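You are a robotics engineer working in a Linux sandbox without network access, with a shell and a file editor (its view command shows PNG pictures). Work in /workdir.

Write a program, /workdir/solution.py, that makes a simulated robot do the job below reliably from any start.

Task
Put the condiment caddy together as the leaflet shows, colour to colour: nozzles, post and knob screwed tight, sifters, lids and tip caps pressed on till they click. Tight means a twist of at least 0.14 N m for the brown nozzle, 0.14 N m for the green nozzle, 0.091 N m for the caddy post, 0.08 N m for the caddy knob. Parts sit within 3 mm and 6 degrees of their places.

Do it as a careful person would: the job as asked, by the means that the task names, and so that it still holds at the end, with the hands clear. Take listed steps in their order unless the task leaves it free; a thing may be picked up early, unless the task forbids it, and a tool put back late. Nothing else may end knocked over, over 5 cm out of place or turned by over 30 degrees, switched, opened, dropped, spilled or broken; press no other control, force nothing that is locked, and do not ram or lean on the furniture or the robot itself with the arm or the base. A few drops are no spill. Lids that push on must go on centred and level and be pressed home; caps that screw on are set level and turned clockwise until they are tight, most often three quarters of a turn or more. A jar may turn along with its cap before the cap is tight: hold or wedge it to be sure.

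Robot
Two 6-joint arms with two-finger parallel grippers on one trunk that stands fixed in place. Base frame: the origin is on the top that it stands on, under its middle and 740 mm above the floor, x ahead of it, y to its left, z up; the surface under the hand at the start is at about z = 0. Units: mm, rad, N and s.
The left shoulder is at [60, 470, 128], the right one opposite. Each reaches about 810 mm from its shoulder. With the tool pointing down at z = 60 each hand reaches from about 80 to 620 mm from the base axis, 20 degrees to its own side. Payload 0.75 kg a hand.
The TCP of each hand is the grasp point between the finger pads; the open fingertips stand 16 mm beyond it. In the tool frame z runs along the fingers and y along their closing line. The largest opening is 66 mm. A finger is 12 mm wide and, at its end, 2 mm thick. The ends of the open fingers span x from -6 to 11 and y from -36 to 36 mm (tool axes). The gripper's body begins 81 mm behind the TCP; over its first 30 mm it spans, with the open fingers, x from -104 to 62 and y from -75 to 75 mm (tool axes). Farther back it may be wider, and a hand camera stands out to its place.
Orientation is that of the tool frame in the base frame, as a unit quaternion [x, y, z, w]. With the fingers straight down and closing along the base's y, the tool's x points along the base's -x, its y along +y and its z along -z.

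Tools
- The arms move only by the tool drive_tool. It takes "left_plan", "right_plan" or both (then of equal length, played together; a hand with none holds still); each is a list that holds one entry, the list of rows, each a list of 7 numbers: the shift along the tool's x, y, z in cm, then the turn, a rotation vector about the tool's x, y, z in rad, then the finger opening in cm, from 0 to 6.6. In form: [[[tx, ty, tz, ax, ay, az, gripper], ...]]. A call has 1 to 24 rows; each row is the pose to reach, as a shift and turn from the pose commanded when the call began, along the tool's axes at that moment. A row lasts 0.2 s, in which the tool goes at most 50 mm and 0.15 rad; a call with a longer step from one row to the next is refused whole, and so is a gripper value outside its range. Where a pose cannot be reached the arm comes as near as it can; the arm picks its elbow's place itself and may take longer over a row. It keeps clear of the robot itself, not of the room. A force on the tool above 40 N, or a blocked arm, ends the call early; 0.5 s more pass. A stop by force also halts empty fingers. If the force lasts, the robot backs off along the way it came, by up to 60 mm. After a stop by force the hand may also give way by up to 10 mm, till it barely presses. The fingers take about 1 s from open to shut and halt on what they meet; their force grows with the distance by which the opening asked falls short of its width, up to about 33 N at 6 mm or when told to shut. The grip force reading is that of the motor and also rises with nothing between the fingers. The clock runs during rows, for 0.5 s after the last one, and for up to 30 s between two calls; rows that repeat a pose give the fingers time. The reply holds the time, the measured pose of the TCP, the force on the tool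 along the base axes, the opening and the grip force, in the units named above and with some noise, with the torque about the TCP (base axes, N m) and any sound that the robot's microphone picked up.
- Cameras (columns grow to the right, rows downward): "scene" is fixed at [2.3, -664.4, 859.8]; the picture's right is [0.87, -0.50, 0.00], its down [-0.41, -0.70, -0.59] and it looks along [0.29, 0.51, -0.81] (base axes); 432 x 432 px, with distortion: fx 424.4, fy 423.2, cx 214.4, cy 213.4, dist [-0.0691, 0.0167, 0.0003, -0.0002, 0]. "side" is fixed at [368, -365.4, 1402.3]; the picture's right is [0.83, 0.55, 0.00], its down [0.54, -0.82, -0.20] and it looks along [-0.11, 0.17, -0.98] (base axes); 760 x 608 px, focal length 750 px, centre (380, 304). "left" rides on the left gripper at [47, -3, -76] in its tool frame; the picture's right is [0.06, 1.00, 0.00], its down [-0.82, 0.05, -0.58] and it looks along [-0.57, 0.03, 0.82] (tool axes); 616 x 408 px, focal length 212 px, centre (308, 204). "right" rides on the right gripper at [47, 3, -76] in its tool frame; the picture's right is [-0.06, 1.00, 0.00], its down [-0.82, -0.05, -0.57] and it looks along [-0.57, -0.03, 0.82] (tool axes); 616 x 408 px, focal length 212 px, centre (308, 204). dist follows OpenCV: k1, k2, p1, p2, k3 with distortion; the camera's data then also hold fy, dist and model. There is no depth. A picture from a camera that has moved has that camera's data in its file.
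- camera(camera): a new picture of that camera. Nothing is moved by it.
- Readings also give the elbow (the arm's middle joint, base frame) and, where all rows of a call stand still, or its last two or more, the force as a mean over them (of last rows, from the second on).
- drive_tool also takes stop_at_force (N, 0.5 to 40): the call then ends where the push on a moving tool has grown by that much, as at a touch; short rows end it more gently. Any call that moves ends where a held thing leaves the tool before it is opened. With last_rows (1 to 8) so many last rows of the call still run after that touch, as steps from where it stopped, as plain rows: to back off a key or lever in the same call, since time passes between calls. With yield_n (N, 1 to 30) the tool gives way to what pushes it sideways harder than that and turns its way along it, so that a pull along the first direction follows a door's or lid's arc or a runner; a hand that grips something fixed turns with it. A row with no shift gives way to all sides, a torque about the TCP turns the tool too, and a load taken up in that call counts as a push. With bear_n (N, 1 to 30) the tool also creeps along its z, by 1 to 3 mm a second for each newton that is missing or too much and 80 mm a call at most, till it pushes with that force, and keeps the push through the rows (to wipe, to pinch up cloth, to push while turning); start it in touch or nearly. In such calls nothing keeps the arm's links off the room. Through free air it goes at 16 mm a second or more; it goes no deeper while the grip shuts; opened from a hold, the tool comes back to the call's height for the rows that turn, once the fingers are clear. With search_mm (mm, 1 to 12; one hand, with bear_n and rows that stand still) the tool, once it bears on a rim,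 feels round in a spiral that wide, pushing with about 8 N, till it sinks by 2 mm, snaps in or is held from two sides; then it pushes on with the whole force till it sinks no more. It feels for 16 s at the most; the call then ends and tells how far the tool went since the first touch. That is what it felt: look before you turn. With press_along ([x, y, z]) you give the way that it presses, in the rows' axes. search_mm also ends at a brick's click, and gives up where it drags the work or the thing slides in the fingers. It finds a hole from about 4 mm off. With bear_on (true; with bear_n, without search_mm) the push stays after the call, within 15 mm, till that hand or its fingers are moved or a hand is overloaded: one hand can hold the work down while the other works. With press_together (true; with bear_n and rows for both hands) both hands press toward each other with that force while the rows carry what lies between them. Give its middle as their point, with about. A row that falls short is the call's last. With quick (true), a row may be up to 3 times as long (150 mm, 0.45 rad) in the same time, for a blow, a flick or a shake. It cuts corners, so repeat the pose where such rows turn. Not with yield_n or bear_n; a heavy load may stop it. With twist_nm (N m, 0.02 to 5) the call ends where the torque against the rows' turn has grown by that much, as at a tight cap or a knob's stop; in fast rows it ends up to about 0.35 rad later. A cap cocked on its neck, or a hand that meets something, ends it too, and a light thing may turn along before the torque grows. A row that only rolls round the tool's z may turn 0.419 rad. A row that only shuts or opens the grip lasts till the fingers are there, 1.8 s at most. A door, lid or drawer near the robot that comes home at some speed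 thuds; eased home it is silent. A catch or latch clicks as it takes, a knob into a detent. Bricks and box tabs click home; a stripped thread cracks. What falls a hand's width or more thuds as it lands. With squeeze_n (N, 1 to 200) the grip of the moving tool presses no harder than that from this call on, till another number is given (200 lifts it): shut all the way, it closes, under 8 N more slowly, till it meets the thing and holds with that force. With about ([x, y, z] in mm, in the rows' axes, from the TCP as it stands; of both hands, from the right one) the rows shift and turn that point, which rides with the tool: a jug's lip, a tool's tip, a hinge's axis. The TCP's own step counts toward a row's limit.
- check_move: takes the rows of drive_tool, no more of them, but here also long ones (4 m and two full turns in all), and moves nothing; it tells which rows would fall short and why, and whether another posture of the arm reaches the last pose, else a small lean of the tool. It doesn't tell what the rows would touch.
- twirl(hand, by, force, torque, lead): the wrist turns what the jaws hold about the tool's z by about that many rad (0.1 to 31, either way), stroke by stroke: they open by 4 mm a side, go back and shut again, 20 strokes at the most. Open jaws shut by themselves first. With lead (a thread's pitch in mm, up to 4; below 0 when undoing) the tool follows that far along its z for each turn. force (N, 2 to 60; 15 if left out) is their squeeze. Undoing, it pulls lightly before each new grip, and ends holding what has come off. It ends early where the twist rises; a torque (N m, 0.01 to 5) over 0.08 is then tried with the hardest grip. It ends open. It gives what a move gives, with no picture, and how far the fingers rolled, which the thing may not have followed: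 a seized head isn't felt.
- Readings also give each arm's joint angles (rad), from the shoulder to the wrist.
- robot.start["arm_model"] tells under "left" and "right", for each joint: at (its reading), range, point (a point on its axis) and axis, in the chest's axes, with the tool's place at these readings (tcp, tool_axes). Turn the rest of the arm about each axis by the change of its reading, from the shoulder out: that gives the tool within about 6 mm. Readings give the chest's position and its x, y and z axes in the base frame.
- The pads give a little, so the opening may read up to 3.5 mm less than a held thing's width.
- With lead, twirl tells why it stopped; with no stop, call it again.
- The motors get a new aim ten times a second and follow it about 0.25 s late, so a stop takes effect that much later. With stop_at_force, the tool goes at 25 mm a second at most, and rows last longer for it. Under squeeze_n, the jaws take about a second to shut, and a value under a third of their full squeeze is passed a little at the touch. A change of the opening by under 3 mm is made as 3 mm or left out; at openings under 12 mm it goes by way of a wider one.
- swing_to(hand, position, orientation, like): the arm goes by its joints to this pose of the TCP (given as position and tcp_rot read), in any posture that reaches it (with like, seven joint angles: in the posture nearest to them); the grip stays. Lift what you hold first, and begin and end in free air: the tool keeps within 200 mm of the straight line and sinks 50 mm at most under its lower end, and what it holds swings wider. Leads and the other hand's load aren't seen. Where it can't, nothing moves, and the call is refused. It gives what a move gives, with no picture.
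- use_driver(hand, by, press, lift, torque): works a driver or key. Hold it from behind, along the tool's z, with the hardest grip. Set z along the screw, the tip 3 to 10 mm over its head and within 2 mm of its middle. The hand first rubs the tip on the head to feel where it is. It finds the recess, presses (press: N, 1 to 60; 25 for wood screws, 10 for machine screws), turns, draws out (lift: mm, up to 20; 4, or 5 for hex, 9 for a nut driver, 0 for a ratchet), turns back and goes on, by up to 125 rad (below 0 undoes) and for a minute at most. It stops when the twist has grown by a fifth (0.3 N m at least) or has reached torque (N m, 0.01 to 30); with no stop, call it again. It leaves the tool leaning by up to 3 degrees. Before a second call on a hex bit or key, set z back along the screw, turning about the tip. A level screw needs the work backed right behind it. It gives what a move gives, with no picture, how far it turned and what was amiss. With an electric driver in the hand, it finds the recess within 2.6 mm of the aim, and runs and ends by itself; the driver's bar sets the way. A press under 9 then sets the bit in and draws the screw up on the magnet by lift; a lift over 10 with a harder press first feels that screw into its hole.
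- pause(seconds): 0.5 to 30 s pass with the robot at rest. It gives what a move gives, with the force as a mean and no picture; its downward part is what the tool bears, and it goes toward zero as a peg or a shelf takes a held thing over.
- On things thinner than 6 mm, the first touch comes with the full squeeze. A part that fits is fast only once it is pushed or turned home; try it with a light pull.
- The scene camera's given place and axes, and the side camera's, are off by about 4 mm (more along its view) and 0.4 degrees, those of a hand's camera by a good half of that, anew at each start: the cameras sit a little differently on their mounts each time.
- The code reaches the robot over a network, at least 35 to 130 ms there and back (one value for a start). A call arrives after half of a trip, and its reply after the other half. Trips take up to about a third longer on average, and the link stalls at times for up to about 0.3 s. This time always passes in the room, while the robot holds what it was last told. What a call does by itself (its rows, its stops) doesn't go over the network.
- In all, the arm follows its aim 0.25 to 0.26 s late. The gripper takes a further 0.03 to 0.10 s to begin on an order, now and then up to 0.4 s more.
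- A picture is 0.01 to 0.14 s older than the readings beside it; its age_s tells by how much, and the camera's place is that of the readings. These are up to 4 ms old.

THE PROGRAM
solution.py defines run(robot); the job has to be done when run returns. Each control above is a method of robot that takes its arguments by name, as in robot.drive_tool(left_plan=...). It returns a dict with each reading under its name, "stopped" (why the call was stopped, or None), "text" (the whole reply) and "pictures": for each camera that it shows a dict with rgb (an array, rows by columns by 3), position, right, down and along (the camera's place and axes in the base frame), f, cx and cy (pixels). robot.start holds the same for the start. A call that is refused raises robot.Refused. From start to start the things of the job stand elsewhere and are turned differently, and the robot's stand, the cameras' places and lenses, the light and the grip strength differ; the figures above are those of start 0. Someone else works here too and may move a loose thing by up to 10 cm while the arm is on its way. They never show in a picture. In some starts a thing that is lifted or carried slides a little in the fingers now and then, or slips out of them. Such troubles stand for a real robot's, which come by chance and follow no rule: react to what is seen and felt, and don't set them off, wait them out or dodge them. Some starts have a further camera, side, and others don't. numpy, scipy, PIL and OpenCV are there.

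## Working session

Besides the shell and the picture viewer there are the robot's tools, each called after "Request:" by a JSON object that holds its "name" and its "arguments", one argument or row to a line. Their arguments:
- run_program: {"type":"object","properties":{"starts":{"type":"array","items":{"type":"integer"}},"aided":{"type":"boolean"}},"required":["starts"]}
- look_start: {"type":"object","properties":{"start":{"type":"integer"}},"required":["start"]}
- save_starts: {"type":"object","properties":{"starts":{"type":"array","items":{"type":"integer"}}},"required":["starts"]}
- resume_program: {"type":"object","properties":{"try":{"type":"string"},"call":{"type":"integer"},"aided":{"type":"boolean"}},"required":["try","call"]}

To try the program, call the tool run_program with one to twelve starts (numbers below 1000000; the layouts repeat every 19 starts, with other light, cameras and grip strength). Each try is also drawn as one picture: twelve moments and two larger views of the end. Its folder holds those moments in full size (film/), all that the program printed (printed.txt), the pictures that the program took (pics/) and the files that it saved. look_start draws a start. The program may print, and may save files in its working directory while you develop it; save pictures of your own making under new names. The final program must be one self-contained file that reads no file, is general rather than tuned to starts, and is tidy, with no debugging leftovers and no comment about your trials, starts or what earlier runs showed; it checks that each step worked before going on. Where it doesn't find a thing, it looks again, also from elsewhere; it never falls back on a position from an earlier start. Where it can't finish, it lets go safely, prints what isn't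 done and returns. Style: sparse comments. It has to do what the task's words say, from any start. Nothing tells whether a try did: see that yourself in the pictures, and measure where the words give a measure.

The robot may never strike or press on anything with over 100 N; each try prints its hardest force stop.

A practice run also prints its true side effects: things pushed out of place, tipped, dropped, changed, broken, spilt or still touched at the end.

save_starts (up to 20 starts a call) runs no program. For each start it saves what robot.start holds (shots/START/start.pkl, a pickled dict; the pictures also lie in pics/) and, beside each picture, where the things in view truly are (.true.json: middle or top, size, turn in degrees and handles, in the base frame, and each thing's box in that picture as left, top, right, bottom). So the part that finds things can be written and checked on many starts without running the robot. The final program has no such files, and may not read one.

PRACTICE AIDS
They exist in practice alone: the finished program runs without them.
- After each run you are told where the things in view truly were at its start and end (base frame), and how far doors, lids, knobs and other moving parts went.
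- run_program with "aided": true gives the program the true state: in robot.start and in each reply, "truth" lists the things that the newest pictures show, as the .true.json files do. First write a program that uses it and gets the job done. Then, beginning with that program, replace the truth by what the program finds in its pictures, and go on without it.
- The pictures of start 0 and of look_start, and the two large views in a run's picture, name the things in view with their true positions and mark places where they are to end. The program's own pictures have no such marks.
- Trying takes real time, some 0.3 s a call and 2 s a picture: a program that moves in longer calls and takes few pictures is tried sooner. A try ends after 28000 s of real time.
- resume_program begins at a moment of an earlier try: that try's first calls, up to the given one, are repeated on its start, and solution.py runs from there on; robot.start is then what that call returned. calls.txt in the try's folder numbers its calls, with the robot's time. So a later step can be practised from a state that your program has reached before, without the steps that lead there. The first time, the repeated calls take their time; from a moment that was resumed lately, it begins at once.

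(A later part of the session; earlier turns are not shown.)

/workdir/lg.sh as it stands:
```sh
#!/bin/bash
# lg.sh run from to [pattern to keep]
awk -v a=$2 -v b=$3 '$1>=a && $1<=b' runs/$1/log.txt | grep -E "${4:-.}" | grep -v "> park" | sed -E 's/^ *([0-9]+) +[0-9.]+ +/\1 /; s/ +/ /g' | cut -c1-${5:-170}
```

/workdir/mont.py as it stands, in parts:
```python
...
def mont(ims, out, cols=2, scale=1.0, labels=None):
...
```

```bash
cd /workdir; cat src/b_vision.py src/c_arm.py
```

```text
# ---------------------------------------------------------------- seeing

class Picture:
    """A hand camera's picture, with the joint readings that belong to it."""

    def __init__(self, arm, data):
        self.arm, self.f = arm, data['f']
        self.centre = np.array([data['cx'], data['cy']]) - 0.5
        place, axes = camera_pose(data)
        R = axes @ arm.mount[1].T
        self.q = refine(arm.q, place - R @ arm.mount[0] - arm.shoulder, R)
        self.rgb = cv2.GaussianBlur(data['rgb'].astype(np.float32), (0, 0), 0.6)
        self.size = np.array(self.rgb.shape[1::-1])
        self.shift = np.zeros(6)
        self.fingers = arm.finger_outlines()
        self.mask()
        self.balance()

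    def mask(self):
        """Marks where the fingers leave the view free."""
        self.free = np.ones(self.rgb.shape[:2], np.uint8)
        place, axes = self.arm.camera_in_tool()
        for sign, finger in zip((-1, 1), self.fingers):
            uv = self.pixels((finger - place) @ axes)
            far = [uv[3] + 3 * (uv[3] - uv[2]), (self.centre[0] + sign * 2000, 2000), uv[0] + (sign * 400, 10)]
            cv2.fillPoly(self.free, [np.vstack([uv, far]).round().astype(np.int32)], 0)
        self.free = cv2.erode(self.free, np.ones((7, 7)))

    def balance(self):
        """Scales the colours so that the trays are white and of value 1."""
        rgb = self.rgb[::3, ::3][self.free[::3, ::3] > 0] + 1
        pale = rgb[rgb.min(1) > 0.8 * rgb.max(1)]
        pale = pale[pale.min(1) > 0.8 * np.percentile(rgb.max(1), 70)]
        if len(pale) > 500 and len(self.arm.casts) < 5:
            pale = pale[pale[:, 2] >= np.median(pale[:, 2])]
            self.arm.casts.append(np.median(pale / pale.mean(1, keepdims=True), 0))
        cast = np.median(self.arm.casts, 0) if self.arm.casts else np.ones(3)
        level = np.percentile((rgb / cast).max(1), 88)
        self.plain = (self.rgb / (cast * level)).astype(np.float32)

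    def pose(self):
        p, R = self.arm.pose(self.q)
        place, axes = self.arm.camera_in_tool()
        return p + R @ place + self.shift[:3], rot(self.shift[3:]) @ R @ axes

    def pixels(self, local):
        return self.f * local[..., :2] / np.maximum(local[..., 2:], 1) + self.centre

    def project(self, X):
        eye, axes = self.pose()
        return self.pixels((X - eye) @ axes)

    def shows(self, uv):
        return sample(self.free, uv, cv2.INTER_NEAREST) > 0


def camera_pose(data):
    u, _, v = np.linalg.svd(np.array([data['right'], data['down'], data['along']], float).T)
    return np.array(data['position'], float), u @ v


def sample(image, uv, how=cv2.INTER_LINEAR, outside=0.0):
    grid = np.ascontiguousarray(uv, np.float32)
    out = cv2.remap(image, grid.reshape(-1, 1 if grid.ndim < 3 else grid.shape[-2], 2), None, how, borderValue=outside)
    return out.reshape(grid.shape[:-1] + image.shape[2:])


SOFT = 0.35


class Edges:
    """The edges that a picture shows near those expected of a thing at a pose."""

    def __init__(self, pic, thing, p, R, others, spread):
        eye, axes = pic.pose()
        X, T, N, outline, colours = thing.edges((eye - p) @ R, 3.2 / pic.f)
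        outline &= colours != 'faint'
        X, T, N = p + X @ R.T, T @ R.T, N @ R.T
        local = (X - eye) @ axes
        uv = pic.pixels(local)
        keep = (local[:, 2] > 25) & (uv > 4).all(1) & (uv < pic.size - 5).all(1)
        solids = [(thing, (p, R))] + [(other, other.pose()) for other in others]
        if thing.kind != 'fingers':
            keep &= pic.shows(uv)
            for solid, pose in solids:
                if keep.any():
                    keep[keep] = ~solid.hides((X + 0.25 * N)[keep], eye, pose=pose)
        X, T, N, outline, colours, local, uv = (a[keep] for a in (X, T, N, outline, colours, local, uv))
        self.count, self.uv, self.outline = len(X), uv, outline
        if self.count < 10:
            return
        across = np.cross(T, X - eye)
        across *= np.sign((across * N).sum(1) + 1e-9)[:, None]
        # An outline before a ground of its own colour shows no better than an inner edge.
        behind = X + 1.5 * unit(across) + 250 * unit(X - eye)
        for solid, pose in solids:
            if any(colour in colours for _, _, colour in solid.pieces):
                outline &= ~solid.hides(behind, eye, colours, pose)
        normal = (across @ axes)[:, :2]
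        across *= (pic.f / local[:, 2] / (norm(normal) + 1e-9))[:, None]
        normal = unit(normal)
        # From close by, the outlines' own errors count for more than a pixel.
        unsharp = np.hypot(1, SOFT * pic.f / local[:, 2:])
        self.J = np.c_[across, np.cross(X - p, across)] / unsharp
        spreads = np.sqrt(((self.J @ spread) * self.J).sum(1))
        self.spread = spreads.max()
        reach = np.ceil(np.clip(2.5 * spreads * unsharp[:, 0], 2.2 * unsharp[:, 0], 22).max())
        s = np.arange(-reach - 2.5, reach + 2.6, 0.5)
        line = uv[:, None] + normal[:, None] * s[:, None]
        rgb = sum(sample(pic.plain, line + k * normal[:, None, ::-1] * [1, -1], cv2.INTER_CUBIC) for k in (-1, 0, 1)) / 3
        r, g, b = np.moveaxis(rgb[:, 5:-3] - rgb[:, 3:-5], 2, 0)
        slope = np.sqrt(((r + g + b) / 3) ** 2 + (r - g) ** 2 + ((r + g) / 2 - b) ** 2)
        before, mid, after = slope[:, :-2], slope[:, 1:-1], slope[:, 2:]
        weight = (mid >= before) * (mid > after) * mid ** 2 / (mid ** 2 + 0.03 ** 2)
        favour = 0.6 + 0.4 * mid / (mid + 0.08)
        weight[~outline] *= 0.7
        for colour in set(colours[outline]) - {None}:
            mine = outline & (colours == colour)
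            like = likeness(rgb[mine], colour)
            weight[mine] *= 0.15 + 0.85 * np.maximum(like[:, :-10], like[:, 2:-8])
            favour[mine] *= 1 - 0.5 * like[:, 9:-1]
        place = (s[5:-5] + 0.25 * np.clip((after - before) / np.maximum(2 * mid - before - after, 1e-9), -1, 1)) / unsharp
        best = np.argsort(-weight * favour, 1)[:, :int(2 + reach // 3)]
        self.place, self.weight, self.favour = (np.take_along_axis(a, best, 1) for a in (place, weight * favour, favour))

    def match(self, shifts, blur):
        miss = (shifts @ self.J.T)[..., None] - self.place
        return self.weight / (1 + 0.5 * (miss / blur) ** 2) ** 2

    def settle(self, shift, prior, origin, blurs):
        """Pulls a pose shift onto the edges; gives it with the edges' information on it."""
        for blur in blurs:
            fit = self.match(shift, blur)
            pick = fit.argmax(1)[:, None]
            w, place = np.take_along_axis(fit, pick, 1)[:, 0], np.take_along_axis(self.place, pick, 1)[:, 0]
            w = w / (0.6 + blur ** 2)
            info, pull = self.J.T @ (self.J * w[:, None]), self.J.T @ (w * place)
            shift = origin + prior @ np.linalg.solve(np.eye(6) + info @ prior, pull - info @ origin)
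        return shift, info, pull

    def search(self, prior):
        """The best shift among many that are drawn from the prior."""
        size, axes = np.linalg.eigh(prior)
        draws = DRAWS[:60 if self.spread < 1.5 else None]
        shifts = (draws * np.sqrt(np.maximum(size, 0))) @ axes.T
        blur = max(0.9, self.spread / 4)
        scores = self.match(shifts, blur).max(2).sum(1) - 0.5 * (draws ** 2).sum(1)
        inverse_prior = np.linalg.inv(prior + 1e-9 * np.eye(6))
        tries = [self.settle(shifts[i], prior, np.zeros(6), np.geomspace(blur, 0.6, 6))[0]
                 for i in np.argsort(-scores)[:3 if self.spread < 1.5 else 8]]
        return max(tries, key=lambda x: self.match(x, 0.6).max(1).sum() - 0.5 * x @ inverse_prior @ x)

    def quality(self, shift):
        """How much of the outline is there, and on how many points that rests. Inner edges count where they show."""
        match = (self.match(shift, 0.9) / self.favour).max(1)
        evidence = np.where(self.outline, 1, 0.1 + 0.3 * match).sum()
        return match @ np.where(self.outline, 1, 0.4) / evidence, evidence


DRAWS = np.random.default_rng(1).normal(size=(900, 6)) * np.linspace(0, 1.3, 900)[:, None] ** 0.25


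class World:
    """The filter. Its state: 18 errors for each arm, 6 for the picture in work, 6 for each thing."""

    ARM = np.diag(np.square([0.05] * 6 + [6] * 3 + [0.006] * 3 + [2.5] * 3 + [0.006] * 3))
    PICTURE = slice(36, 42)

    def __init__(self, arms):
        self.arms, self.things, self.lost = arms, [], set()
        self.P = np.zeros((42, 42))
        self.P[:18, :18] = self.P[18:36, 18:36] = self.ARM

    def save(self):
        return self.P.copy(), [arm.errors.copy() for arm in self.arms], [(t, t.p, t.R) for t in self.things]

    def restore(self, saved):
        P, errors, poses = saved
        self.P[:len(P), :len(P)] = P
        for arm, values in zip(self.arms, errors):
            arm.errors = values
        self.things = [thing for thing, _, _ in poses]
        for thing, p, R in poses:
            thing.p, thing.R = p, R

    def forget(self, slot, cov):
        self.P[slot] = 0
        self.P[:, slot] = 0
        self.P[slot, slot] = cov

    def put(self, thing, p, R, cov, hand=None):
        """Starts tracking a thing anew at a pose."""
        if thing.slot is None:
            thing.slot = slice(len(self.P), len(self.P) + 6)
            self.P = np.pad(self.P, (0, 6))
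        if thing not in self.things:
            self.things.append(thing)
        self.lost.discard(thing)
        thing.support = None
        thing.p, thing.R, thing.hand = np.array(p, float), R, hand
        self.forget(thing.slot, cov)

    def mount(self, thing, base, offset, cov):
        """Starts tracking a thing that stands on another, at an offset in that one's frame."""
        self.put(thing, base.p + base.R @ offset, base.R, cov)
        A = carry(thing.p - base.p)
        self.P[thing.slot] = A @ self.P[base.slot]
        self.P[:, thing.slot] = self.P[:, base.slot] @ A.T
        self.P[thing.slot, thing.slot] += cov
        thing.support = base

    def lose(self, thing):
        """Stops tracking a thing. If it was not in a hand, its last place is still kept clear."""
        if thing in self.things:
            self.things.remove(thing)
        if not thing.hand:
            self.lost.add(thing)
        thing.p, thing.R = thing.pose()
        thing.hand = thing.support = None

    def borne(self, base):
        """A thing and all that stands on it."""
        return [base] + [t for child in self.things if child.support is base for t in self.borne(child)]

    def stir(self, base, cov):
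        """Allows for a thing having moved, together with what it bears."""
        A = np.zeros((len(self.P), 6))
        for thing in self.borne(base):
            A[thing.slot] = carry(thing.p - base.p)
        self.P += A @ cov @ A.T

    def gain(self, pic, thing, p):
        """How the state moves a thing at p against a picture's camera."""
        arm = pic.arm
        tip, R = arm.pose(pic.q)
        eye = pic.pose()[0]
        G = np.zeros((6, len(self.P)))

        def rigid(axes, pivot):
            return np.block([[axes, np.cross(axes.T, p - pivot).T], [0 * EYE, axes]])

        G[:, arm.slot.start + 12:arm.slot.stop] = -rigid(R, eye)
        if thing.hand is None:
            axes, places = arm.joints(pic.q)
            G[:, arm.slot.start:arm.slot.start + 6] = -np.c_[np.cross(axes, p - places), axes].T
            G[:, arm.slot.start + 6:arm.slot.start + 12] = -rigid(EYE, arm.shoulder)
            G[:, self.PICTURE] = -rigid(EYE, eye)
        if thing.slot:
            G[:, thing.slot] = np.eye(6) if thing.hand is None else np.kron(np.eye(2), R)
        return G

    def update(self, pic, G, info, pull):
        PG = self.P @ G.T
        K = PG @ np.linalg.inv(np.eye(len(G)) + info @ G @ PG)
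        step = K @ pull
        self.P -= K @ info @ PG.T
        self.P = (self.P + self.P.T) / 2
        pic.shift += step[self.PICTURE]
        for arm in self.arms:
            arm.errors += step[arm.slot]
        for thing in self.things:
            thing.p, thing.R = thing.p + step[thing.slot][:3], rot(step[thing.slot][3:]) @ thing.R

    def pose_in(self, pic, thing):
        """A thing's pose; one in the camera's own hand keeps its place against that camera."""
        if thing.hand is not pic.arm:
            return thing.pose()
        eye, axes = pic.pose()
        place, mount = pic.arm.camera_in_tool()
        R = axes @ mount.T
        return eye + R @ (thing.p - place), R @ thing.R

    def fit(self, pic, thing, p, R, prior):
        """Fits a thing to a picture: quality, number of edge points, shift, information and pull."""
        others = [t for t in self.things if t is not thing and t.pieces]
        edges = Edges(pic, thing, p, R, others, prior)
        if edges.count < 10:
            return None
        first = edges.search(prior)
        edges = Edges(pic, thing, p + first[:3], rot(first[3:]) @ R, others, 0 * prior)
        if edges.count < 10:
            return None
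        shift, info, pull = edges.settle(np.zeros(6), prior, -first, (0.9, 0.7, 0.6, 0.6))
        floor = np.linalg.inv(np.eye(6) + info @ spread(0.12, 0.2, 0.12 / thing.extent, 0.12 / thing.extent))
        return *edges.quality(shift), first + shift, floor @ info, floor @ (pull + info @ first)

    def track(self, pic, thing, least=0.42):
        """Updates the state from one thing; gives how well it was seen, or None if it is not in view."""
        p, R = self.pose_in(pic, thing)
        G = self.gain(pic, thing, p)
        fit = self.fit(pic, thing, p, R, G @ self.P @ G.T)
        if fit is None:
            return None
        quality, count, _, info, pull = fit
        if quality > least + 1.5 / count:
            self.update(pic, G, info, pull)
        return quality if count >= 12 else None

    def follow(self, pic, thing):
        """Tracks a thing, and where it shows poorly, allows for it having been nudged."""
        quality = self.track(pic, thing)
        if quality is None or quality > 0.45:
            return quality
        saved, place, root = self.save(), thing.p, thing.root()
        self.stir(root, root.leeway(2 if root.support else 5))
        again = self.track(pic, thing, max(quality + 0.08, 0.45))
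        if (thing.p != place).any():
            return again
        self.restore(saved)
        return quality

    def begin(self, pic):
        pic.shift[:] = 0
        self.forget(self.PICTURE, spread(0.35, 0.35, 0.0018, 0.0018))

    def observe(self, pic, focus=None):
        """Tracks all things in a picture, the large ones first."""
        self.begin(pic)
        things = [t for t in self.things if not t.hand]
        things.sort(key=lambda t: (t.kind != 'caddy', t.kind != 'tray', np.trace(self.P[t.slot, t.slot])))
        return {t: (self.follow if t is focus or t.kind == 'caddy' else self.track)(pic, t) for t in things}


def carry(lever):
    """How a small rigid motion shows at a point that is a lever away."""
    return np.block([[EYE, np.cross(EYE, lever).T], [0 * EYE, EYE]])


# ---------------------------------------------------------------- moving

STIFFNESS = np.array([50, 260, 180, 40, 80, 8]) * 1000.0
REACH = 597.0


class Arm:
    """One arm, moved by true poses; it makes up for the errors of its readings and for friction."""

    def __init__(self, robot, side):
        self.robot, self.side = robot, side
        self.sign = 1 if side == 'left' else -1
        self.shoulder = np.array([60.0, 470 * self.sign, 128])
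        self.slot = slice(0, 18) if side == 'left' else slice(18, 36)
        self.errors = np.zeros(18)
        self.casts = []
        self.held = None
        self.wall = -600.0
        self.sounds, self.drags = [], [0.05]
        self.opening = 66.0
        self.read(robot.start)
        p, R = forward(self.q)[:2]
        place, axes = camera_pose(robot.start['pictures'][side])
        self.mount = (place - self.shoulder - p) @ R, R.T @ axes
        # For each joint: what its aim's lead lacks, and a factor on its friction.
        self.play = np.c_[np.zeros(6), np.ones(6)]
        self.doubt = np.array([np.diag([0.003 ** 2, 0.2 ** 2])] * 6)
        self.rebase()

    def read(self, reply):
        self.reply = reply
        R = Rotation.from_quat(reply[self.side + '_tcp_rot']).as_matrix()
        angles = np.delete(reply[self.side + '_joint angles'], 2) * [-self.sign, 1, 1, -self.sign, 1, -self.sign]
        self.q = refine(angles, np.array(reply[self.side + '_position']) - self.shoulder, R)
        self.width = reply[self.side + '_gripper_width']
        self.force = np.array(reply.get(self.side + '_mean force', reply[self.side + '_force']))
        self.twist = reply[self.side + '_wrist_torque'][2]
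        self.sounds += [text for text in reply['text'].splitlines() if text.startswith('heard')]

    def pose(self, q=None):
        p, R = forward((self.q if q is None else q) + self.errors[:6])[:2]
        base = rot(self.errors[9:12])
        return self.shoulder + self.errors[6:9] + base @ p, base @ R

    def joints(self, q):
        axes, places = forward(q + self.errors[:6])[2:]
        base = rot(self.errors[9:12])
        return axes @ base.T, self.shoulder + self.errors[6:9] + places @ base.T

    def camera_in_tool(self):
        return self.mount[0] + self.errors[12:15], rot(self.errors[15:]) @ self.mount[1]

    def finger_outlines(self):
        return [(FINGER + [0, self.width / 2, 0]) * [1, sign, 1] for sign in (-1, 1)]

    def solve(self, p, R):
        """The readings at which the tool truly has a pose."""
        base = rot(self.errors[9:12])
        return inverse((p - self.shoulder - self.errors[6:9]) @ base, base.T @ R) - self.errors[:6]

    def reaches(self, q, slack=0.0):
        """Whether readings lie within the joints' ranges, clear of a straight elbow or wrist and of the wall."""
        bend, wrist = q[2] + min(self.errors[2], 0), q[4] + min(self.errors[4], 0)
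        inside = np.minimum(q - RANGES[0], RANGES[1] - q).min()
        elbow = self.shoulder[1] + (LINKS[1] @ [np.cos(q[1]), 0, np.sin(q[1])]) * np.sin(q[0])
        return bool(min(inside - 0.05, (bend - 0.42) / 3, wrist - 0.25, (elbow - self.wall - 110) / 200) > -slack)

    def spare(self, p):
        """How much farther than some places the arm reaches with its fingers down."""
        return REACH - norm(p + LINKS[5, 0] * UP - self.shoulder - self.errors[6:9])

    def nearest(self, p, R):
        """A pose's place, drawn toward the shoulder or away from it till the arm reaches it."""
        out = (p - self.shoulder) * [1, 1, 0]
        for shift in np.arange(0, 200, 4.0) * np.sign(300 - norm(out)):
            if self.reaches(self.solve(p + shift * unit(out), R)):
                return p + shift * unit(out)
        return None

    def route(self, poses, speed=30.0, start=None):
        """Readings along straight lines through poses, a row apart."""
        p0, R0 = start or self.pose()
        q0 = self.solve(p0, R0)
        out = []
        for p, R in poses:
            q = self.solve(p, R)
            # The roll is split off so that the wrist goes the way that its range allows.
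            roll = q[5] - q0[5] - (q[0] - q0[0])
            rest = rotvec(R @ (R0 @ rot(UP * roll)).T)
            count = int(max(norm(p - p0) / speed, (abs(roll) + norm(rest)) / 0.125, abs(q - q0)[:3].max() / 0.15)) + 1
            for t in np.arange(1, count + 1) / count:
                out.append(self.solve(p0 + t * (p - p0), rot(t * rest) @ R0 @ rot(UP * t * roll)))
            p0, R0, q0 = p, R, q
        return np.array(out)

    def send(self, aims, **options):
        """Commands a list of joint aims, in as few calls as the rows' limits allow."""
        poses = [forward(self.aim)[:2]]
        steps = []
        for last, aim in zip([self.aim] + list(aims), aims):
            p, R = forward(aim)[:2]
            turn = max(norm(rotvec(R.T @ poses[-1][1])), abs(aim - last)[5] - abs(aim - last)[0])
            count = int(max(norm(p - poses[-1][0]) / 47, turn / (0.143 if (aim - last)[:5].any() else 0.41))) + 1
            steps += [last + (aim - last) * (k + 1) / count for k in range(count)]
            poses += [forward(q)[:2] for q in steps[-count:]]
        for first in range(0, len(steps), 24):
            p0, R0 = poses[first]
            rows = [[*((p - p0) @ R0 / 10).tolist(), *rotvec(R0.T @ R).tolist(), self.opening / 10]
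                    for p, R in poses[first + 1:first + 25]]
            try:
                self.read(self.robot.drive_tool(**{self.side + '_plan': [rows]}, **options))
            except self.robot.Refused as refusal:
                raise Trouble(f'a move was refused: {refusal}') from refusal
            self.aim = steps[first + len(rows) - 1]
            if self.reply['stopped']:
                self.rebase()
                return False
        return True

    def lead(self, q, ways=0):
        """The aim with which the arm comes to rest at q, its joints coming from these ways."""
        sag, friction = lags(q)
        return q + sag + self.play[:, 0] + ways * friction * self.play[:, 1]

    def rebase(self):
        """The commanded pose is not known exactly at the start and after a stop."""
        self.aim = self.lead(self.q)
        self.doubt[:, 0, 0] += 0.005 ** 2

    def leads(self, route):
        """Aims for a route, each joint led through its play; and the way that each joint went last."""
        aim, last, ways, aims = self.aim, self.q, np.zeros(6), []
        for q in route:
            moving = abs(q - last) > [0.0008, 0.0008, 0.001, 0.0015, 0.0015, 0.004]
            ways = np.where(moving, np.sign(q - last), ways)
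            aim = np.where(moving, self.lead(q, ways), aim)
            last = np.where(moving, q, last)
            aims.append(aim)
        return aims, ways

    def learn(self, before, ways):
        """Learns each joint's play from where it came to rest in free air."""
        miss = np.clip(self.aim - self.lead(self.q, ways), -0.012, 0.012)
        for i in np.flatnonzero(ways):
            self.doubt[i] += np.diag([(0.003 * abs(self.q - before).max()) ** 2 + 0.0006 ** 2, 0.01 ** 2])
            h = np.array([1, ways[i] * lags(self.q)[1, i]])
            k = self.doubt[i] @ h / (h @ self.doubt[i] @ h + 0.003 ** 2)
            self.play[i] += k * miss[i]
            self.doubt[i] -= np.outer(k, h @ self.doubt[i])
        self.play[:, 1] = np.clip(self.play[:, 1], 0.5, 2)

    def move(self, poses, speed=30.0, within=None):
        """Goes through poses in free air, and corrects the last one till it is within some mm."""
        p, R = poses[-1]
        for _ in range(4):
            route = self.route(poses, speed)
            if len(route) > 1 and abs(route[-1] - route[-2]).max() > 0.02:
                route = np.insert(route, -1, 0.8 * route[-1] + 0.2 * route[-2], 0)
            before = self.q
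            aims, ways = self.leads(route)
            if not self.send(aims):
                raise Trouble(f'the {self.side} arm was stopped: {self.reply["stopped"]}')
            at, turned = self.pose()
            if self.force[2] > 10 and at[2] > p[2]:
                return
            self.learn(before, ways)
            if within is None or (norm((at - p) * [1, 1, 0.5]) < within and norm(rotvec(turned.T @ R)) < 0.012 * within):
                return
            poses = [(p, R)]

    def springs(self, force):
        """The lead of the joints' aims with which the tool pushes with a force."""
        axes, places = self.joints(self.q)
        return np.cross(axes, self.pose()[0] - places) @ force / STIFFNESS

    def relax(self):
        self.send([self.lead(self.q)] * 2)

    def push(self, force):
        """Bears down with a force on what the tool has met."""
        rest, lead = np.r_[self.lead(self.q)[:5], self.aim[5]], 0.9 * force
        for _ in range(4):
            if abs(self.force[2] - force) < 1.5 + force / 40:
                break
            if not self.send([rest + self.springs(-lead * UP)] * 3):
                break
            lead = np.clip(lead + 0.9 * (force - self.force[2]), 0, force + 10)

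    def roll(self, angle, pace=0.4, **options):
        """Turns the last joint alone, clockwise from above; tells whether it went all the way."""
        count = int(abs(angle) / pace - 1e-6) + 1
        return self.send(self.aim + np.outer(np.arange(1, count + 1) * angle / count, np.eye(6)[5]), **options)

    def clicked(self):
        return any(word in sound for sound in self.sounds for word in ('snap', 'click'))

    def grip(self, opening):
        self.opening = float(np.clip(opening, 0, 66))
        self.send([self.aim] * 2)

    def snap(self):
        pic = Picture(self, self.robot.camera(camera=self.side)['pictures'][self.side])
        self.q = pic.q
        return pic
```

```bash
cd /workdir; ./lg.sh 025_start21 795 870 . 210
```

```text
795 LOOK {'caddy': 0.53, 'socket': 0.43, 'yellow lid': 0.76, 'yellow shaker': 0.34, 'red lid': 0.81, 'red shaker': 0.88, 'green nozzle': 0.58, 'green cruet': 0.73, 'green tip cap': 0.82, 'brown cruet': 0.67, 'b
795 brown tip cap seated; calls 749-795 t 1018 off [ 0.1 -0.1 0.2]
795 === install post
795 > good_grip post
795 = good_grip Grip(right,post,yaw 0.00,lean 0.00,open 28)
795 > grasp Grip(right,post,yaw 0.00,lean 0.00,open 28)
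796 r 5 [ 428.1 -305.5 230.1] tilt [ 0.6 -0.1] q6 0.45 F [1.7 0.6 0.1] T -0.03 w 27.6 
797 LOOK {'caddy': 0.48, 'green nozzle': 0.78, 'green cruet': 0.65, 'socket': 0.46, 'brown cruet': 0.48, 'brown nozzle': 0.44, 'brown tip cap': 0.76, 'post': 0.76}
798 r 3 [ 425.9 -306.5 190.1] tilt [-0.1 -0.5] q6 0.44 F [0.9 0.8 1.8] T -0.05 w 27.6 
799 LOOK {'caddy': 0.47, 'green cruet': 0.57, 'socket': 0.7, 'brown nozzle': 0.54, 'brown cruet': 0.45, 'brown tip cap': 0.67, 'post': 0.8}
800 r 9 [ 427.2 -305.9 123.6] tilt [-0.2 -0.2] q6 0.44 F [0.6 1.1 1.4] T -0.05 w 27.6 
801 r 2 [ 427.2 -305.9 122.6] tilt [-0.2 -0.2] q6 0.44 F [0.3 0.6 3.4] T -0.02 w 13.6 
801 = grasp True
801 > lift right post
802 r 6 [ 427.3 -307.2 163.5] tilt [-0.3 -0.2] q6 0.43 F [ 0.3 0.4 -2.5] T -0.04 w 13.6 
803 LOOK {'caddy': 0.44, 'brown nozzle': 0.48, 'brown cruet': 0.49, 'socket': 0.7}
803 in hand post 0.43 [ -0.6 0. 118.7] -> [ -0.6 0. 118.7] axis [ 0.3 -0. ] -> [ 0.3 -0. ]
803 > insert right post
805 r 36 [ 334.5 -147.4 212.6] tilt [ 0.1 -0.1] q6 -2.78 F [2.9 2.7 1.8] T -0.03 w 13.6 
806 LOOK {'caddy': 0.55, 'yellow lid': 0.84, 'yellow shaker': 0.55, 'blue lid': 0.86, 'red lid': 0.8, 'green nozzle': 0.69, 'red shaker': 0.4, 'blue shaker': 0.25, 'green cruet': 0.75, 'brown nozzle': 0.62, 'br
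806 > check_caddy right 
806 = check_caddy False
807 r 5 [ 334.9 -147.2 158.9] tilt [0. 0.4] q6 -2.78 F [-1.3 -0.1 13. ] T -0.05 w 13.6 
808 LOOK {'caddy': 0.56, 'yellow lid': 0.81, 'yellow shaker': 0.43, 'blue lid': 0.8, 'red lid': 0.64, 'blue shaker': 0.24, 'green nozzle': 0.75, 'red shaker': 0.22, 'green cruet': 0.74, 'brown nozzle': 0.63, 'b
809 r 1 [ 334.9 -147.2 158.9] tilt [0.3 0.6] q6 -2.78 F [-2.5 -3.1 14.8] T 0.03 w 13.6 
809 > lower right ..
810 r 4 [ 335. -147.1 158.9] tilt [0.7 0.9] q6 -2.78 F [-3.4 -4.1 17.8] T 0.01 w 13.6 
810 = lower 24.29
811 r 1 [ 335. -147.1 158.8] tilt [0.8 0.9] q6 -2.78 F [-2.5 -3.1 12.6] T 0.02 w 13.6 
812 r 2 [ 335. -147. 158.8] tilt [0.4 0.4] q6 -2.78 F [-1.5 -1.7 11.8] T -0.01 w 13.6 
813 LOOK {'caddy': 0.57, 'socket': 0.35, 'blue lid': 0.8, 'yellow lid': 0.82, 'yellow shaker': 0.41, 'red lid': 0.68, 'blue shaker': 0.24, 'red shaker': 0.26, 'green cruet': 0.77, 'green nozzle': 0.75, 'brown c
814 r 1 [ 335.1 -147.1 158.8] tilt [0.7 0.7] q6 -2.78 F [-1.1 -1.9 13.2] T 0.0 w 13.6 
814 > lower right ..
815 r 4 [ 335.1 -146.9 158.8] tilt [0.7 0.8] q6 -2.78 F [-2.7 -3.4 17.1] T 0.07 w 13.6 
815 = lower 24.22
816 r 1 [ 335.1 -146.9 158.8] tilt [0.7 0.8] q6 -2.78 F [-3.1 -5. 11. ] T 0.0 w 13.6 
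817 r 1 [ 335.2 -147. 158.8] tilt [0.7 0.8] q6 -2.78 F [-3.2 -2.4 12. ] T 0.06 w 13.6 
817 > lower right ..
818 r 4 [ 335.3 -146.9 158.7] tilt [0.8 0.9] q6 -2.78 F [-5.1 -3. 17.2] T 0.03 w 13.6 
818 = lower 24.15
819 r 1 [ 335.4 -146.9 158.7] tilt [0.8 0.9] q6 -2.78 F [-4.3 -3.1 17. ] T -0.04 w 13.6 
820 r 1 [ 335.2 -146.8 158.7] tilt [0.9 0.9] q6 -2.79 F [-1.6 -2.7 11. ] T -0.06 w 13.6 
820 > lower right ..
821 r 4 [ 335.4 -146.8 158.8] tilt [1.2 1.2] q6 -2.78 F [-2.9 -3. 15.4] T 0.0 w 13.6 
821 = lower 24.16
822 r 1 [ 335.3 -147. 158.7] tilt [1.2 1.2] q6 -2.78 F [ 1.6 1.5 14.4] T 0.04 w 13.6 
823 r 1 [ 335.7 -146.3 158.7] tilt [0.8 0.7] q6 -2.78 F [-5.1 -7.4 7.5] T -0.03 w 13.6 
824 r 1 [ 335.8 -146.2 158.7] tilt [0.8 0.7] q6 -2.78 F [-3.2 -4.4 15.1] T -0.02 w 13.6 
824 > lower right ..
825 r 4 [ 335.8 -146.2 158.6] tilt [1. 0.9] q6 -2.78 F [-5. -6.1 17.8] T -0.03 w 13.6 
825 = lower 24.03
826 r 1 [ 335.9 -146.1 158.6] tilt [1. 0.9] q6 -2.78 F [-4.1 -5.3 16.2] T 0.02 w 13.6 
827 r 1 [ 335.9 -146.1 158.6] tilt [1. 0.9] q6 -2.78 F [-1. -0.8 15.1] T -0.09 w 13.6 
827 > lower right ..
828 r 4 [ 335.9 -146.1 158.6] tilt [1.1 1.1] q6 -2.78 F [-1.4 -1.7 18.3] T -0.08 w 13.6 
828 = lower 23.96
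829 r 1 [ 335.9 -146.1 158.6] tilt [1.1 1.1] q6 -2.78 F [-1.1 -2.1 11.8] T -0.09 w 13.6 
830 r 1 [ 335.9 -146.1 158.5] tilt [0.9 0.8] q6 -2.78 F [-1.4 -3.2 15.6] T -0.05 w 13.6 
830 > lower right ..
831 r 4 [ 336. -146. 158.5] tilt [1. 0.9] q6 -2.78 F [-2.6 -4.1 17.9] T -0.04 w 13.6 
831 = lower 23.87
832 r 1 [ 336. -145.9 158.5] tilt [1. 0.9] q6 -2.78 F [-2.4 -3.2 13.6] T -0.06 w 13.6 
833 r 1 [ 336. -146. 158.5] tilt [0.9 0.9] q6 -2.78 F [-3.1 -2. 13.1] T -0.07 w 13.6 
833 > lower right ..
834 r 4 [ 336.2 -145.9 158.4] tilt [0.9 1. ] q6 -2.78 F [-3.3 -3.2 20.7] T -0.01 w 13.6 
834 = lower 23.83
835 r 1 [ 336.2 -145.9 158.4] tilt [0.8 1.1] q6 -2.79 F [-4.9 -3. 15.4] T 0.02 w 13.6 
836 r 2 [ 336.2 -145.8 158.4] tilt [0.6 0.6] q6 -2.77 F [-2. -2.3 11.5] T 0.02 w 13.6 
837 LOOK {'caddy': 0.56, 'socket': 0.38, 'blue lid': 0.79, 'yellow lid': 0.82, 'red lid': 0.65, 'yellow shaker': 0.38, 'red shaker': 0.25, 'blue shaker': 0.18, 'green cruet': 0.8, 'green nozzle': 0.77, 'brown c
838 r 1 [ 336.3 -145.6 158.4] tilt [0.1 0.2] q6 -2.78 F [-9.6 -9.5 12.1] T -0.08 w 13.6 
838 > lower right ..
839 r 4 [ 336.3 -145.6 158.2] tilt [0.4 0.6] q6 -2.79 F [-7. -5.6 18.5] T -0.07 w 13.6 
839 = lower 23.59
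840 r 1 [ 336.3 -145.6 158.2] tilt [0.4 0.6] q6 -2.79 F [-4.9 -3.7 15.3] T 0.04 w 13.6 
841 r 1 [ 336.1 -145.8 158.2] tilt [0.8 1. ] q6 -2.77 F [ 0.4 -0.2 13.9] T 0.01 w 13.6 
841 > lower right ..
842 r 4 [ 336.2 -145.7 158.2] tilt [1.2 1.1] q6 -2.77 F [-0.7 -2. 17.4] T -0.05 w 13.6 
842 = lower 23.53
843 r 1 [ 336.1 -145.7 158.1] tilt [1.3 1. ] q6 -2.77 F [-0.8 -1.9 11.7] T -0.06 w 13.6 
844 r 1 [ 336.6 -145.4 158.1] tilt [0.3 0.3] q6 -2.79 F [-7.7 -5.7 9.9] T -0.03 w 13.6 
845 r 1 [ 336.6 -145.4 158. ] tilt [0.3 0.4] q6 -2.79 F [-4.2 -2.1 16.1] T 0.03 w 13.6 
845 > lower right ..
846 r 4 [ 336.6 -145.4 157.9] tilt [0.5 0.8] q6 -2.78 F [-5.6 -3. 20. ] T 0.03 w 13.6 
846 = lower 23.32
847 r 1 [ 336.7 -145.3 157.9] tilt [0.5 0.8] q6 -2.78 F [-4. -2.6 17.7] T -0.06 w 13.6 
848 r 1 [ 336.6 -145.3 157.9] tilt [0.8 0.7] q6 -2.77 F [-1.8 -3. 15.7] T 0.02 w 13.6 
848 > lower right ..
849 r 4 [ 336.7 -145.3 157.9] tilt [1.1 0.9] q6 -2.77 F [-1.3 -3.9 19.1] T 0.03 w 13.6 
849 = lower 23.28
850 r 1 [ 336.7 -145.2 157.9] tilt [1.1 0.9] q6 -2.77 F [-0.9 -4. 14.9] T 0.04 w 13.6 
851 r 1 [ 336.8 -145.3 157.9] tilt [0.9 1.1] q6 -2.78 F [-2.2 -0.5 16.7] T -0.04 w 13.6 
851 > lower right ..
852 r 4 [ 337. -145.3 158. ] tilt [1. 1.1] q6 -2.78 F [-4.2 -2.7 18.5] T -0.01 w 13.6 
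852 = lower 23.32
853 r 1 [ 337. -145.3 158. ] tilt [1. 1.1] q6 -2.78 F [-3.7 -1.4 14.7] T -0.03 w 13.6 
854 r 1 [ 337.1 -144.9 157.8] tilt [0.7 0.5] q6 -2.77 F [-8.3 -9. 13.6] T 0.06 w 13.6 
854 > lower right ..
855 r 4 [ 337.2 -144.9 157.6] tilt [1. 0.8] q6 -2.77 F [-4.5 -6.4 20.9] T -0.01 w 13.6 
855 = lower 23.01
856 r 1 [ 337.2 -144.9 157.7] tilt [1. 0.8] q6 -2.78 F [-1.7 -1.9 18.6] T -0.04 w 13.6 
857 r 1 [ 337.1 -145.2 157.7] tilt [0.8 1. ] q6 -2.78 F [ 1.5 3.5 15.4] T 0.04 w 13.6 
857 > lower right ..
858 r 4 [ 337.2 -145.1 157.6] tilt [1.1 1.3] q6 -2.78 F [-2.3 -0.1 17.5] T 0.0 w 13.6 
858 = lower 22.92
859 r 1 [ 337.2 -145.2 157.5] tilt [1.1 1.3] q6 -2.78 F [-0.7 1.7 14.4] T 0.01 w 13.6 
860 r 1 [ 337.3 -144.5 157.4] tilt [0.7 0.6] q6 -2.78 F [-6.7 -7.2 11.7] T 0.04 w 13.6 
860 > lower right ..
861 r 4 [ 337.3 -144.5 157.4] tilt [0.9 0.8] q6 -2.78 F [-5.2 -7.3 18.1] T -0.04 w 13.6 
861 = lower 22.73
862 r 1 [ 337.5 -144.3 157.3] tilt [0.7 0.5] q6 -2.78 F [-6.2 -8.2 13.3] T 0.01 w 13.6 
863 r 1 [ 337. -144.8 157.3] tilt [1.4 1.3] q6 -2.78 F [4.6 6.3 7.1] T -0.01 w 13.6 
864 r 1 [ 337. -144.7 157.3] tilt [1.4 1.4] q6 -2.78 F [ 3.7 3.1 13.3] T -0.02 w 13.6 
864 > lower right ..
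865 r 4 [ 337. -144.8 157.3] tilt [1.4 1.4] q6 -2.78 F [ 2.7 2.2 19. ] T 0.0 w 13.6 
865 = lower 22.63
866 r 1 [ 337. -144.9 157.3] tilt [1.4 1.4] q6 -2.78 F [ 2.6 1.1 13.3] T 0.01 w 13.6 
866 TROUBLE the post did not go onto its base
866 > recover
867 r 2 [ 337.1 -144.7 157.3] tilt [1.4 1.4] q6 -2.78 F [-0.6 -0.2 4.1] T 0.02 w 13.6 
867 > put_away right
868 r 4 [ 337.7 -145.7 175.8] tilt [1. 0.7] q6 -2.78 F [ 0. 0.9 -3.4] T 0.01 w 13.6 
868 > set_down right
868 > good_grip post
868 = good_grip Grip(right,post,yaw 0.00,lean 0.00,open 28)
870 r 38 [165.9 -2. 137.4] tilt [-0.6 -0.9] q6 1.37 F [-0.5 0.7 1.7] T 0.0 w 13.6 
```

```bash
cd /workdir; cat t26.py; cat mont.py; ls runs/025_start21/ov | tail -40 | tr '\n' ' '; ./lg.sh 025_start65 830 850 . 170
```

```text
from dv import *
# t26.py run:n:name ... -> crops round a thing, raw and overlaid
import os; ims=[];lab=[]
for a in sys.argv[1:]:
    run,n,name=a.split(':'); J,pic,T=ckload(run if '_' in run else '023_start'+run,int(n)); W=J.world
    t=[t for t in W.things if t.name==name.replace('_',' ')][0]
    Q=W.observe(pic); sc=int(os.environ.get("SC",3)); S=int(os.environ.get("S",130))
    if t.hand: Q[t]=W.track(pic,t)
    p,R=W.pose_in(pic,t); uv=pic.project(p+R[:,2]*t.height*.6); x,y=np.clip(uv-S/2,0,pic.size-S).astype(int)
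    im=overlay(W,pic,sc,[t]); raw=overlay(W,pic,sc,[Thing('knob','wood',[9999,0,0])])
    ims+=[m[y*sc:(y+S)*sc,x*sc:(x+S)*sc] for m in (raw,im)]; lab+=[a,f'{Q[t] or 0:.2f}']
    print(a,Q[t],t.middle(),T.get(t.name,{}).get('centre'))
mont(ims,'v/m.png',int(os.environ.get("C",4)),1,lab)
import sys, cv2, numpy as np
def mont(ims, out, cols=2, scale=1.0, labels=None):
    ims=[cv2.imread(m) if isinstance(m,str) else m for m in ims]
    ims=[cv2.resize(np.ascontiguousarray(m),None,fx=scale,fy=scale,interpolation=cv2.INTER_CUBIC if scale>1 else cv2.INTER_AREA) for m in ims]
    h=max(m.shape[0] for m in ims); w=max(m.shape[1] for m in ims)
    rows=(len(ims)+cols-1)//cols
    o=np.zeros((rows*h,cols*w,3),np.uint8)
    for i,m in enumerate(ims):
        r,c=divmod(i,cols); o[r*h:r*h+m.shape[0],c*w:c*w+m.shape[1]]=m
        if labels: cv2.putText(o,str(labels[i]),(c*w+4,r*h+16),0,0.55,(0,255,255),1,cv2.LINE_AA)
    cv2.imwrite(out,o)
if __name__=='__main__':
    out,cols,scale=sys.argv[1],int(sys.argv[2]),float(sys.argv[3])
    mont(sys.argv[4:],out,cols,scale,[a.split('/')[-1] for a in sys.argv[4:]])
0774.jpg 0778.jpg 0780.jpg 0782.jpg 0795.jpg 0797.jpg 0799.jpg 0803.jpg 0806.jpg 0808.jpg 0813.jpg 0837.jpg 0871.jpg 0876.jpg 0885.jpg 0887.jpg 0889.jpg 0892.jpg 0894.jpg 0899.jpg 0902.jpg 0904.jpg 0909.jpg 0932.jpg 0964.jpg 0969.jpg 0977.jpg 0979.jpg 0981.jpg 0983.jpg 0985.jpg 0987.jpg 0989.jpg 0991.jpg 0996.jpg 0998.jpg 1000.jpg 1006.jpg 1008.jpg 1010.jpg 830 LOOK {'caddy': 0.52, 'socket': 0.56, 'post': 0.8, 'yellow lid': 0.77, 'yellow shaker': 0.33, 'red lid': 0.82, 'green cruet': 0.75, 'green nozzle': 0.5, 'red shaker': 
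830 brown tip cap seated; calls 797-830 t 975 off [0.1 0. 0.1]
830 === install post
830 > good_grip post
830 = good_grip Grip(right,post,yaw 0.00,lean 0.00,open 28)
830 > grasp Grip(right,post,yaw 0.00,lean 0.00,open 28)
831 r 5 [ 423. -309. 229.2] tilt [ 0.2 -0.1] q6 0.48 F [3.6 2.1 1.5] T -0.04 w 27.5 
832 LOOK {'caddy': 0.54, 'red lid': 0.7, 'green cruet': 0.68, 'green nozzle': 0.82, 'socket': 0.58, 'brown cruet': 0.58, 'brown nozzle': 0.55, 'brown tip cap': 0.74, 'pos
833 r 3 [ 424.4 -309.8 189.4] tilt [ 0.2 -0. ] q6 0.48 F [0.8 0.8 1. ] T -0.04 w 27.5 
834 LOOK {'caddy': 0.5, 'green cruet': 0.66, 'brown cruet': 0.54, 'brown nozzle': 0.68, 'socket': 0.63, 'brown tip cap': 0.72, 'post': 0.79}
835 r 9 [ 424.2 -309.4 123.9] tilt [-0.2 -0.1] q6 0.48 F [-0.7 -0.3 2.2] T 0.05 w 27.5 
836 r 1 [ 424.2 -309.5 124.8] tilt [0.1 0. ] q6 0.48 F [3.2 0.8 0.2] T 0.07 w 27.5 
837 r 1 [ 424.1 -309.5 124.8] tilt [0.1 0. ] q6 0.48 F [ 2.7 1.6 -1. ] T 0.03 w 27.5 
838 r 1 [ 423.1 -309.8 124.5] tilt [0.1 0. ] q6 0.48 F [3.7 0.6 0.5] T 0.05 w 27.5 
839 r 2 [ 422.4 -309.6 124.6] tilt [-0.1 -0.1] q6 0.48 F [ 2.8 0.7 -0.1] T 0.01 w 13.9 
839 = grasp True
839 > lift right post
840 r 6 [ 422.8 -309.2 165.7] tilt [-0.1 -0.2] q6 0.49 F [ 0. -0.3 -1.8] T 0.04 w 13.9 
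841 LOOK {'caddy': 0.47, 'brown nozzle': 0.66, 'brown cruet': 0.57, 'socket': 0.73}
841 in hand post 0.68 [ -1.1 0. 120.5] -> [ -0.8 0.4 120.6] axis [ 0.1 -0. ] -> [ 0.1 -0.2]
841 > insert right post
843 r 36 [ 336.6 -145.2 217. ] tilt [-0. 0.3] q6 -2.74 F [3.1 3.1 0.3] T -0.03 w 13.9 
844 LOOK {'caddy': 0.48, 'yellow lid': 0.84, 'yellow shaker': 0.42, 'red lid': 0.77, 'green cruet': 0.81, 'green nozzle': 0.73, 'red shaker': 0.4, 'brown nozzle': 0.65, '
844 > check_caddy right 
844 = check_caddy False
845 r 6 [ 338. -144. 169.3] tilt [1.2 1.2] q6 -2.73 F [-2.1 -2.7 15.9] T -0.08 w 14.0 
846 LOOK {'caddy': 0.49, 'yellow lid': 0.42, 'yellow shaker': 0.43, 'red lid': 0.68, 'green cruet': 0.15, 'green nozzle': 0.15, 'red shaker': 0.29, 'brown nozzle': 0.63, 
847 r 2 [ 339.3 -145.8 166.7] tilt [1.3 1.2] q6 -2.73 F [-2.6 -2.1 17.5] T -0.03 w 13.9 
847 > lower right ..
848 r 6 [ 338.2 -146.6 162. ] tilt [1.1 1.3] q6 -2.73 F [-3.1 -2.3 15.8] T -0.07 w 13.7 
848 = lower 25.55
849 r 2 [ 338.7 -146.3 162.1] tilt [1. 0.9] q6 -2.73 F [-3.3 -5.9 9.7] T -0.13 w 13.7 
850 r 2 [ 338.9 -146. 161.6] tilt [0.6 0.6] q6 -2.74 F [-1. -1.8 14.7] T -0.11 w 13.9 
```

View /workdir/runs/025_start21/ov/0808.jpg

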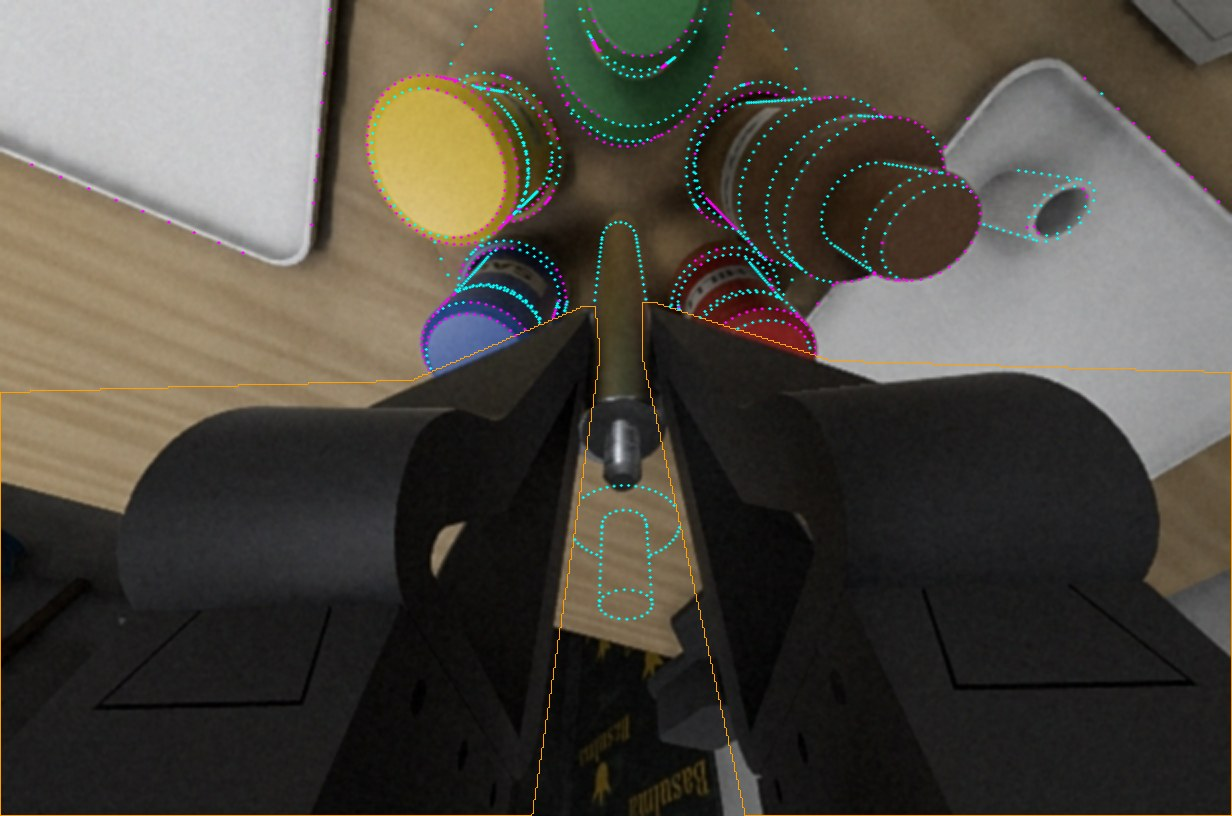

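```bash
cd /workdir; python3 - <<'E'
import cv2
from mont import mont
ims=[];lab=[]
for r,ns in (('025_start21',(799,803,806,808)),('025_start65',(834,841,844,846))):
    for n in ns:
        ims.append(cv2.imread(f'runs/{r}/ov/{n:04d}.jpg')[100:816,440:800]); lab.append(n)
mont(ims,'v/m.png',4,0.9,lab)
E
```

```text
(no output)
```

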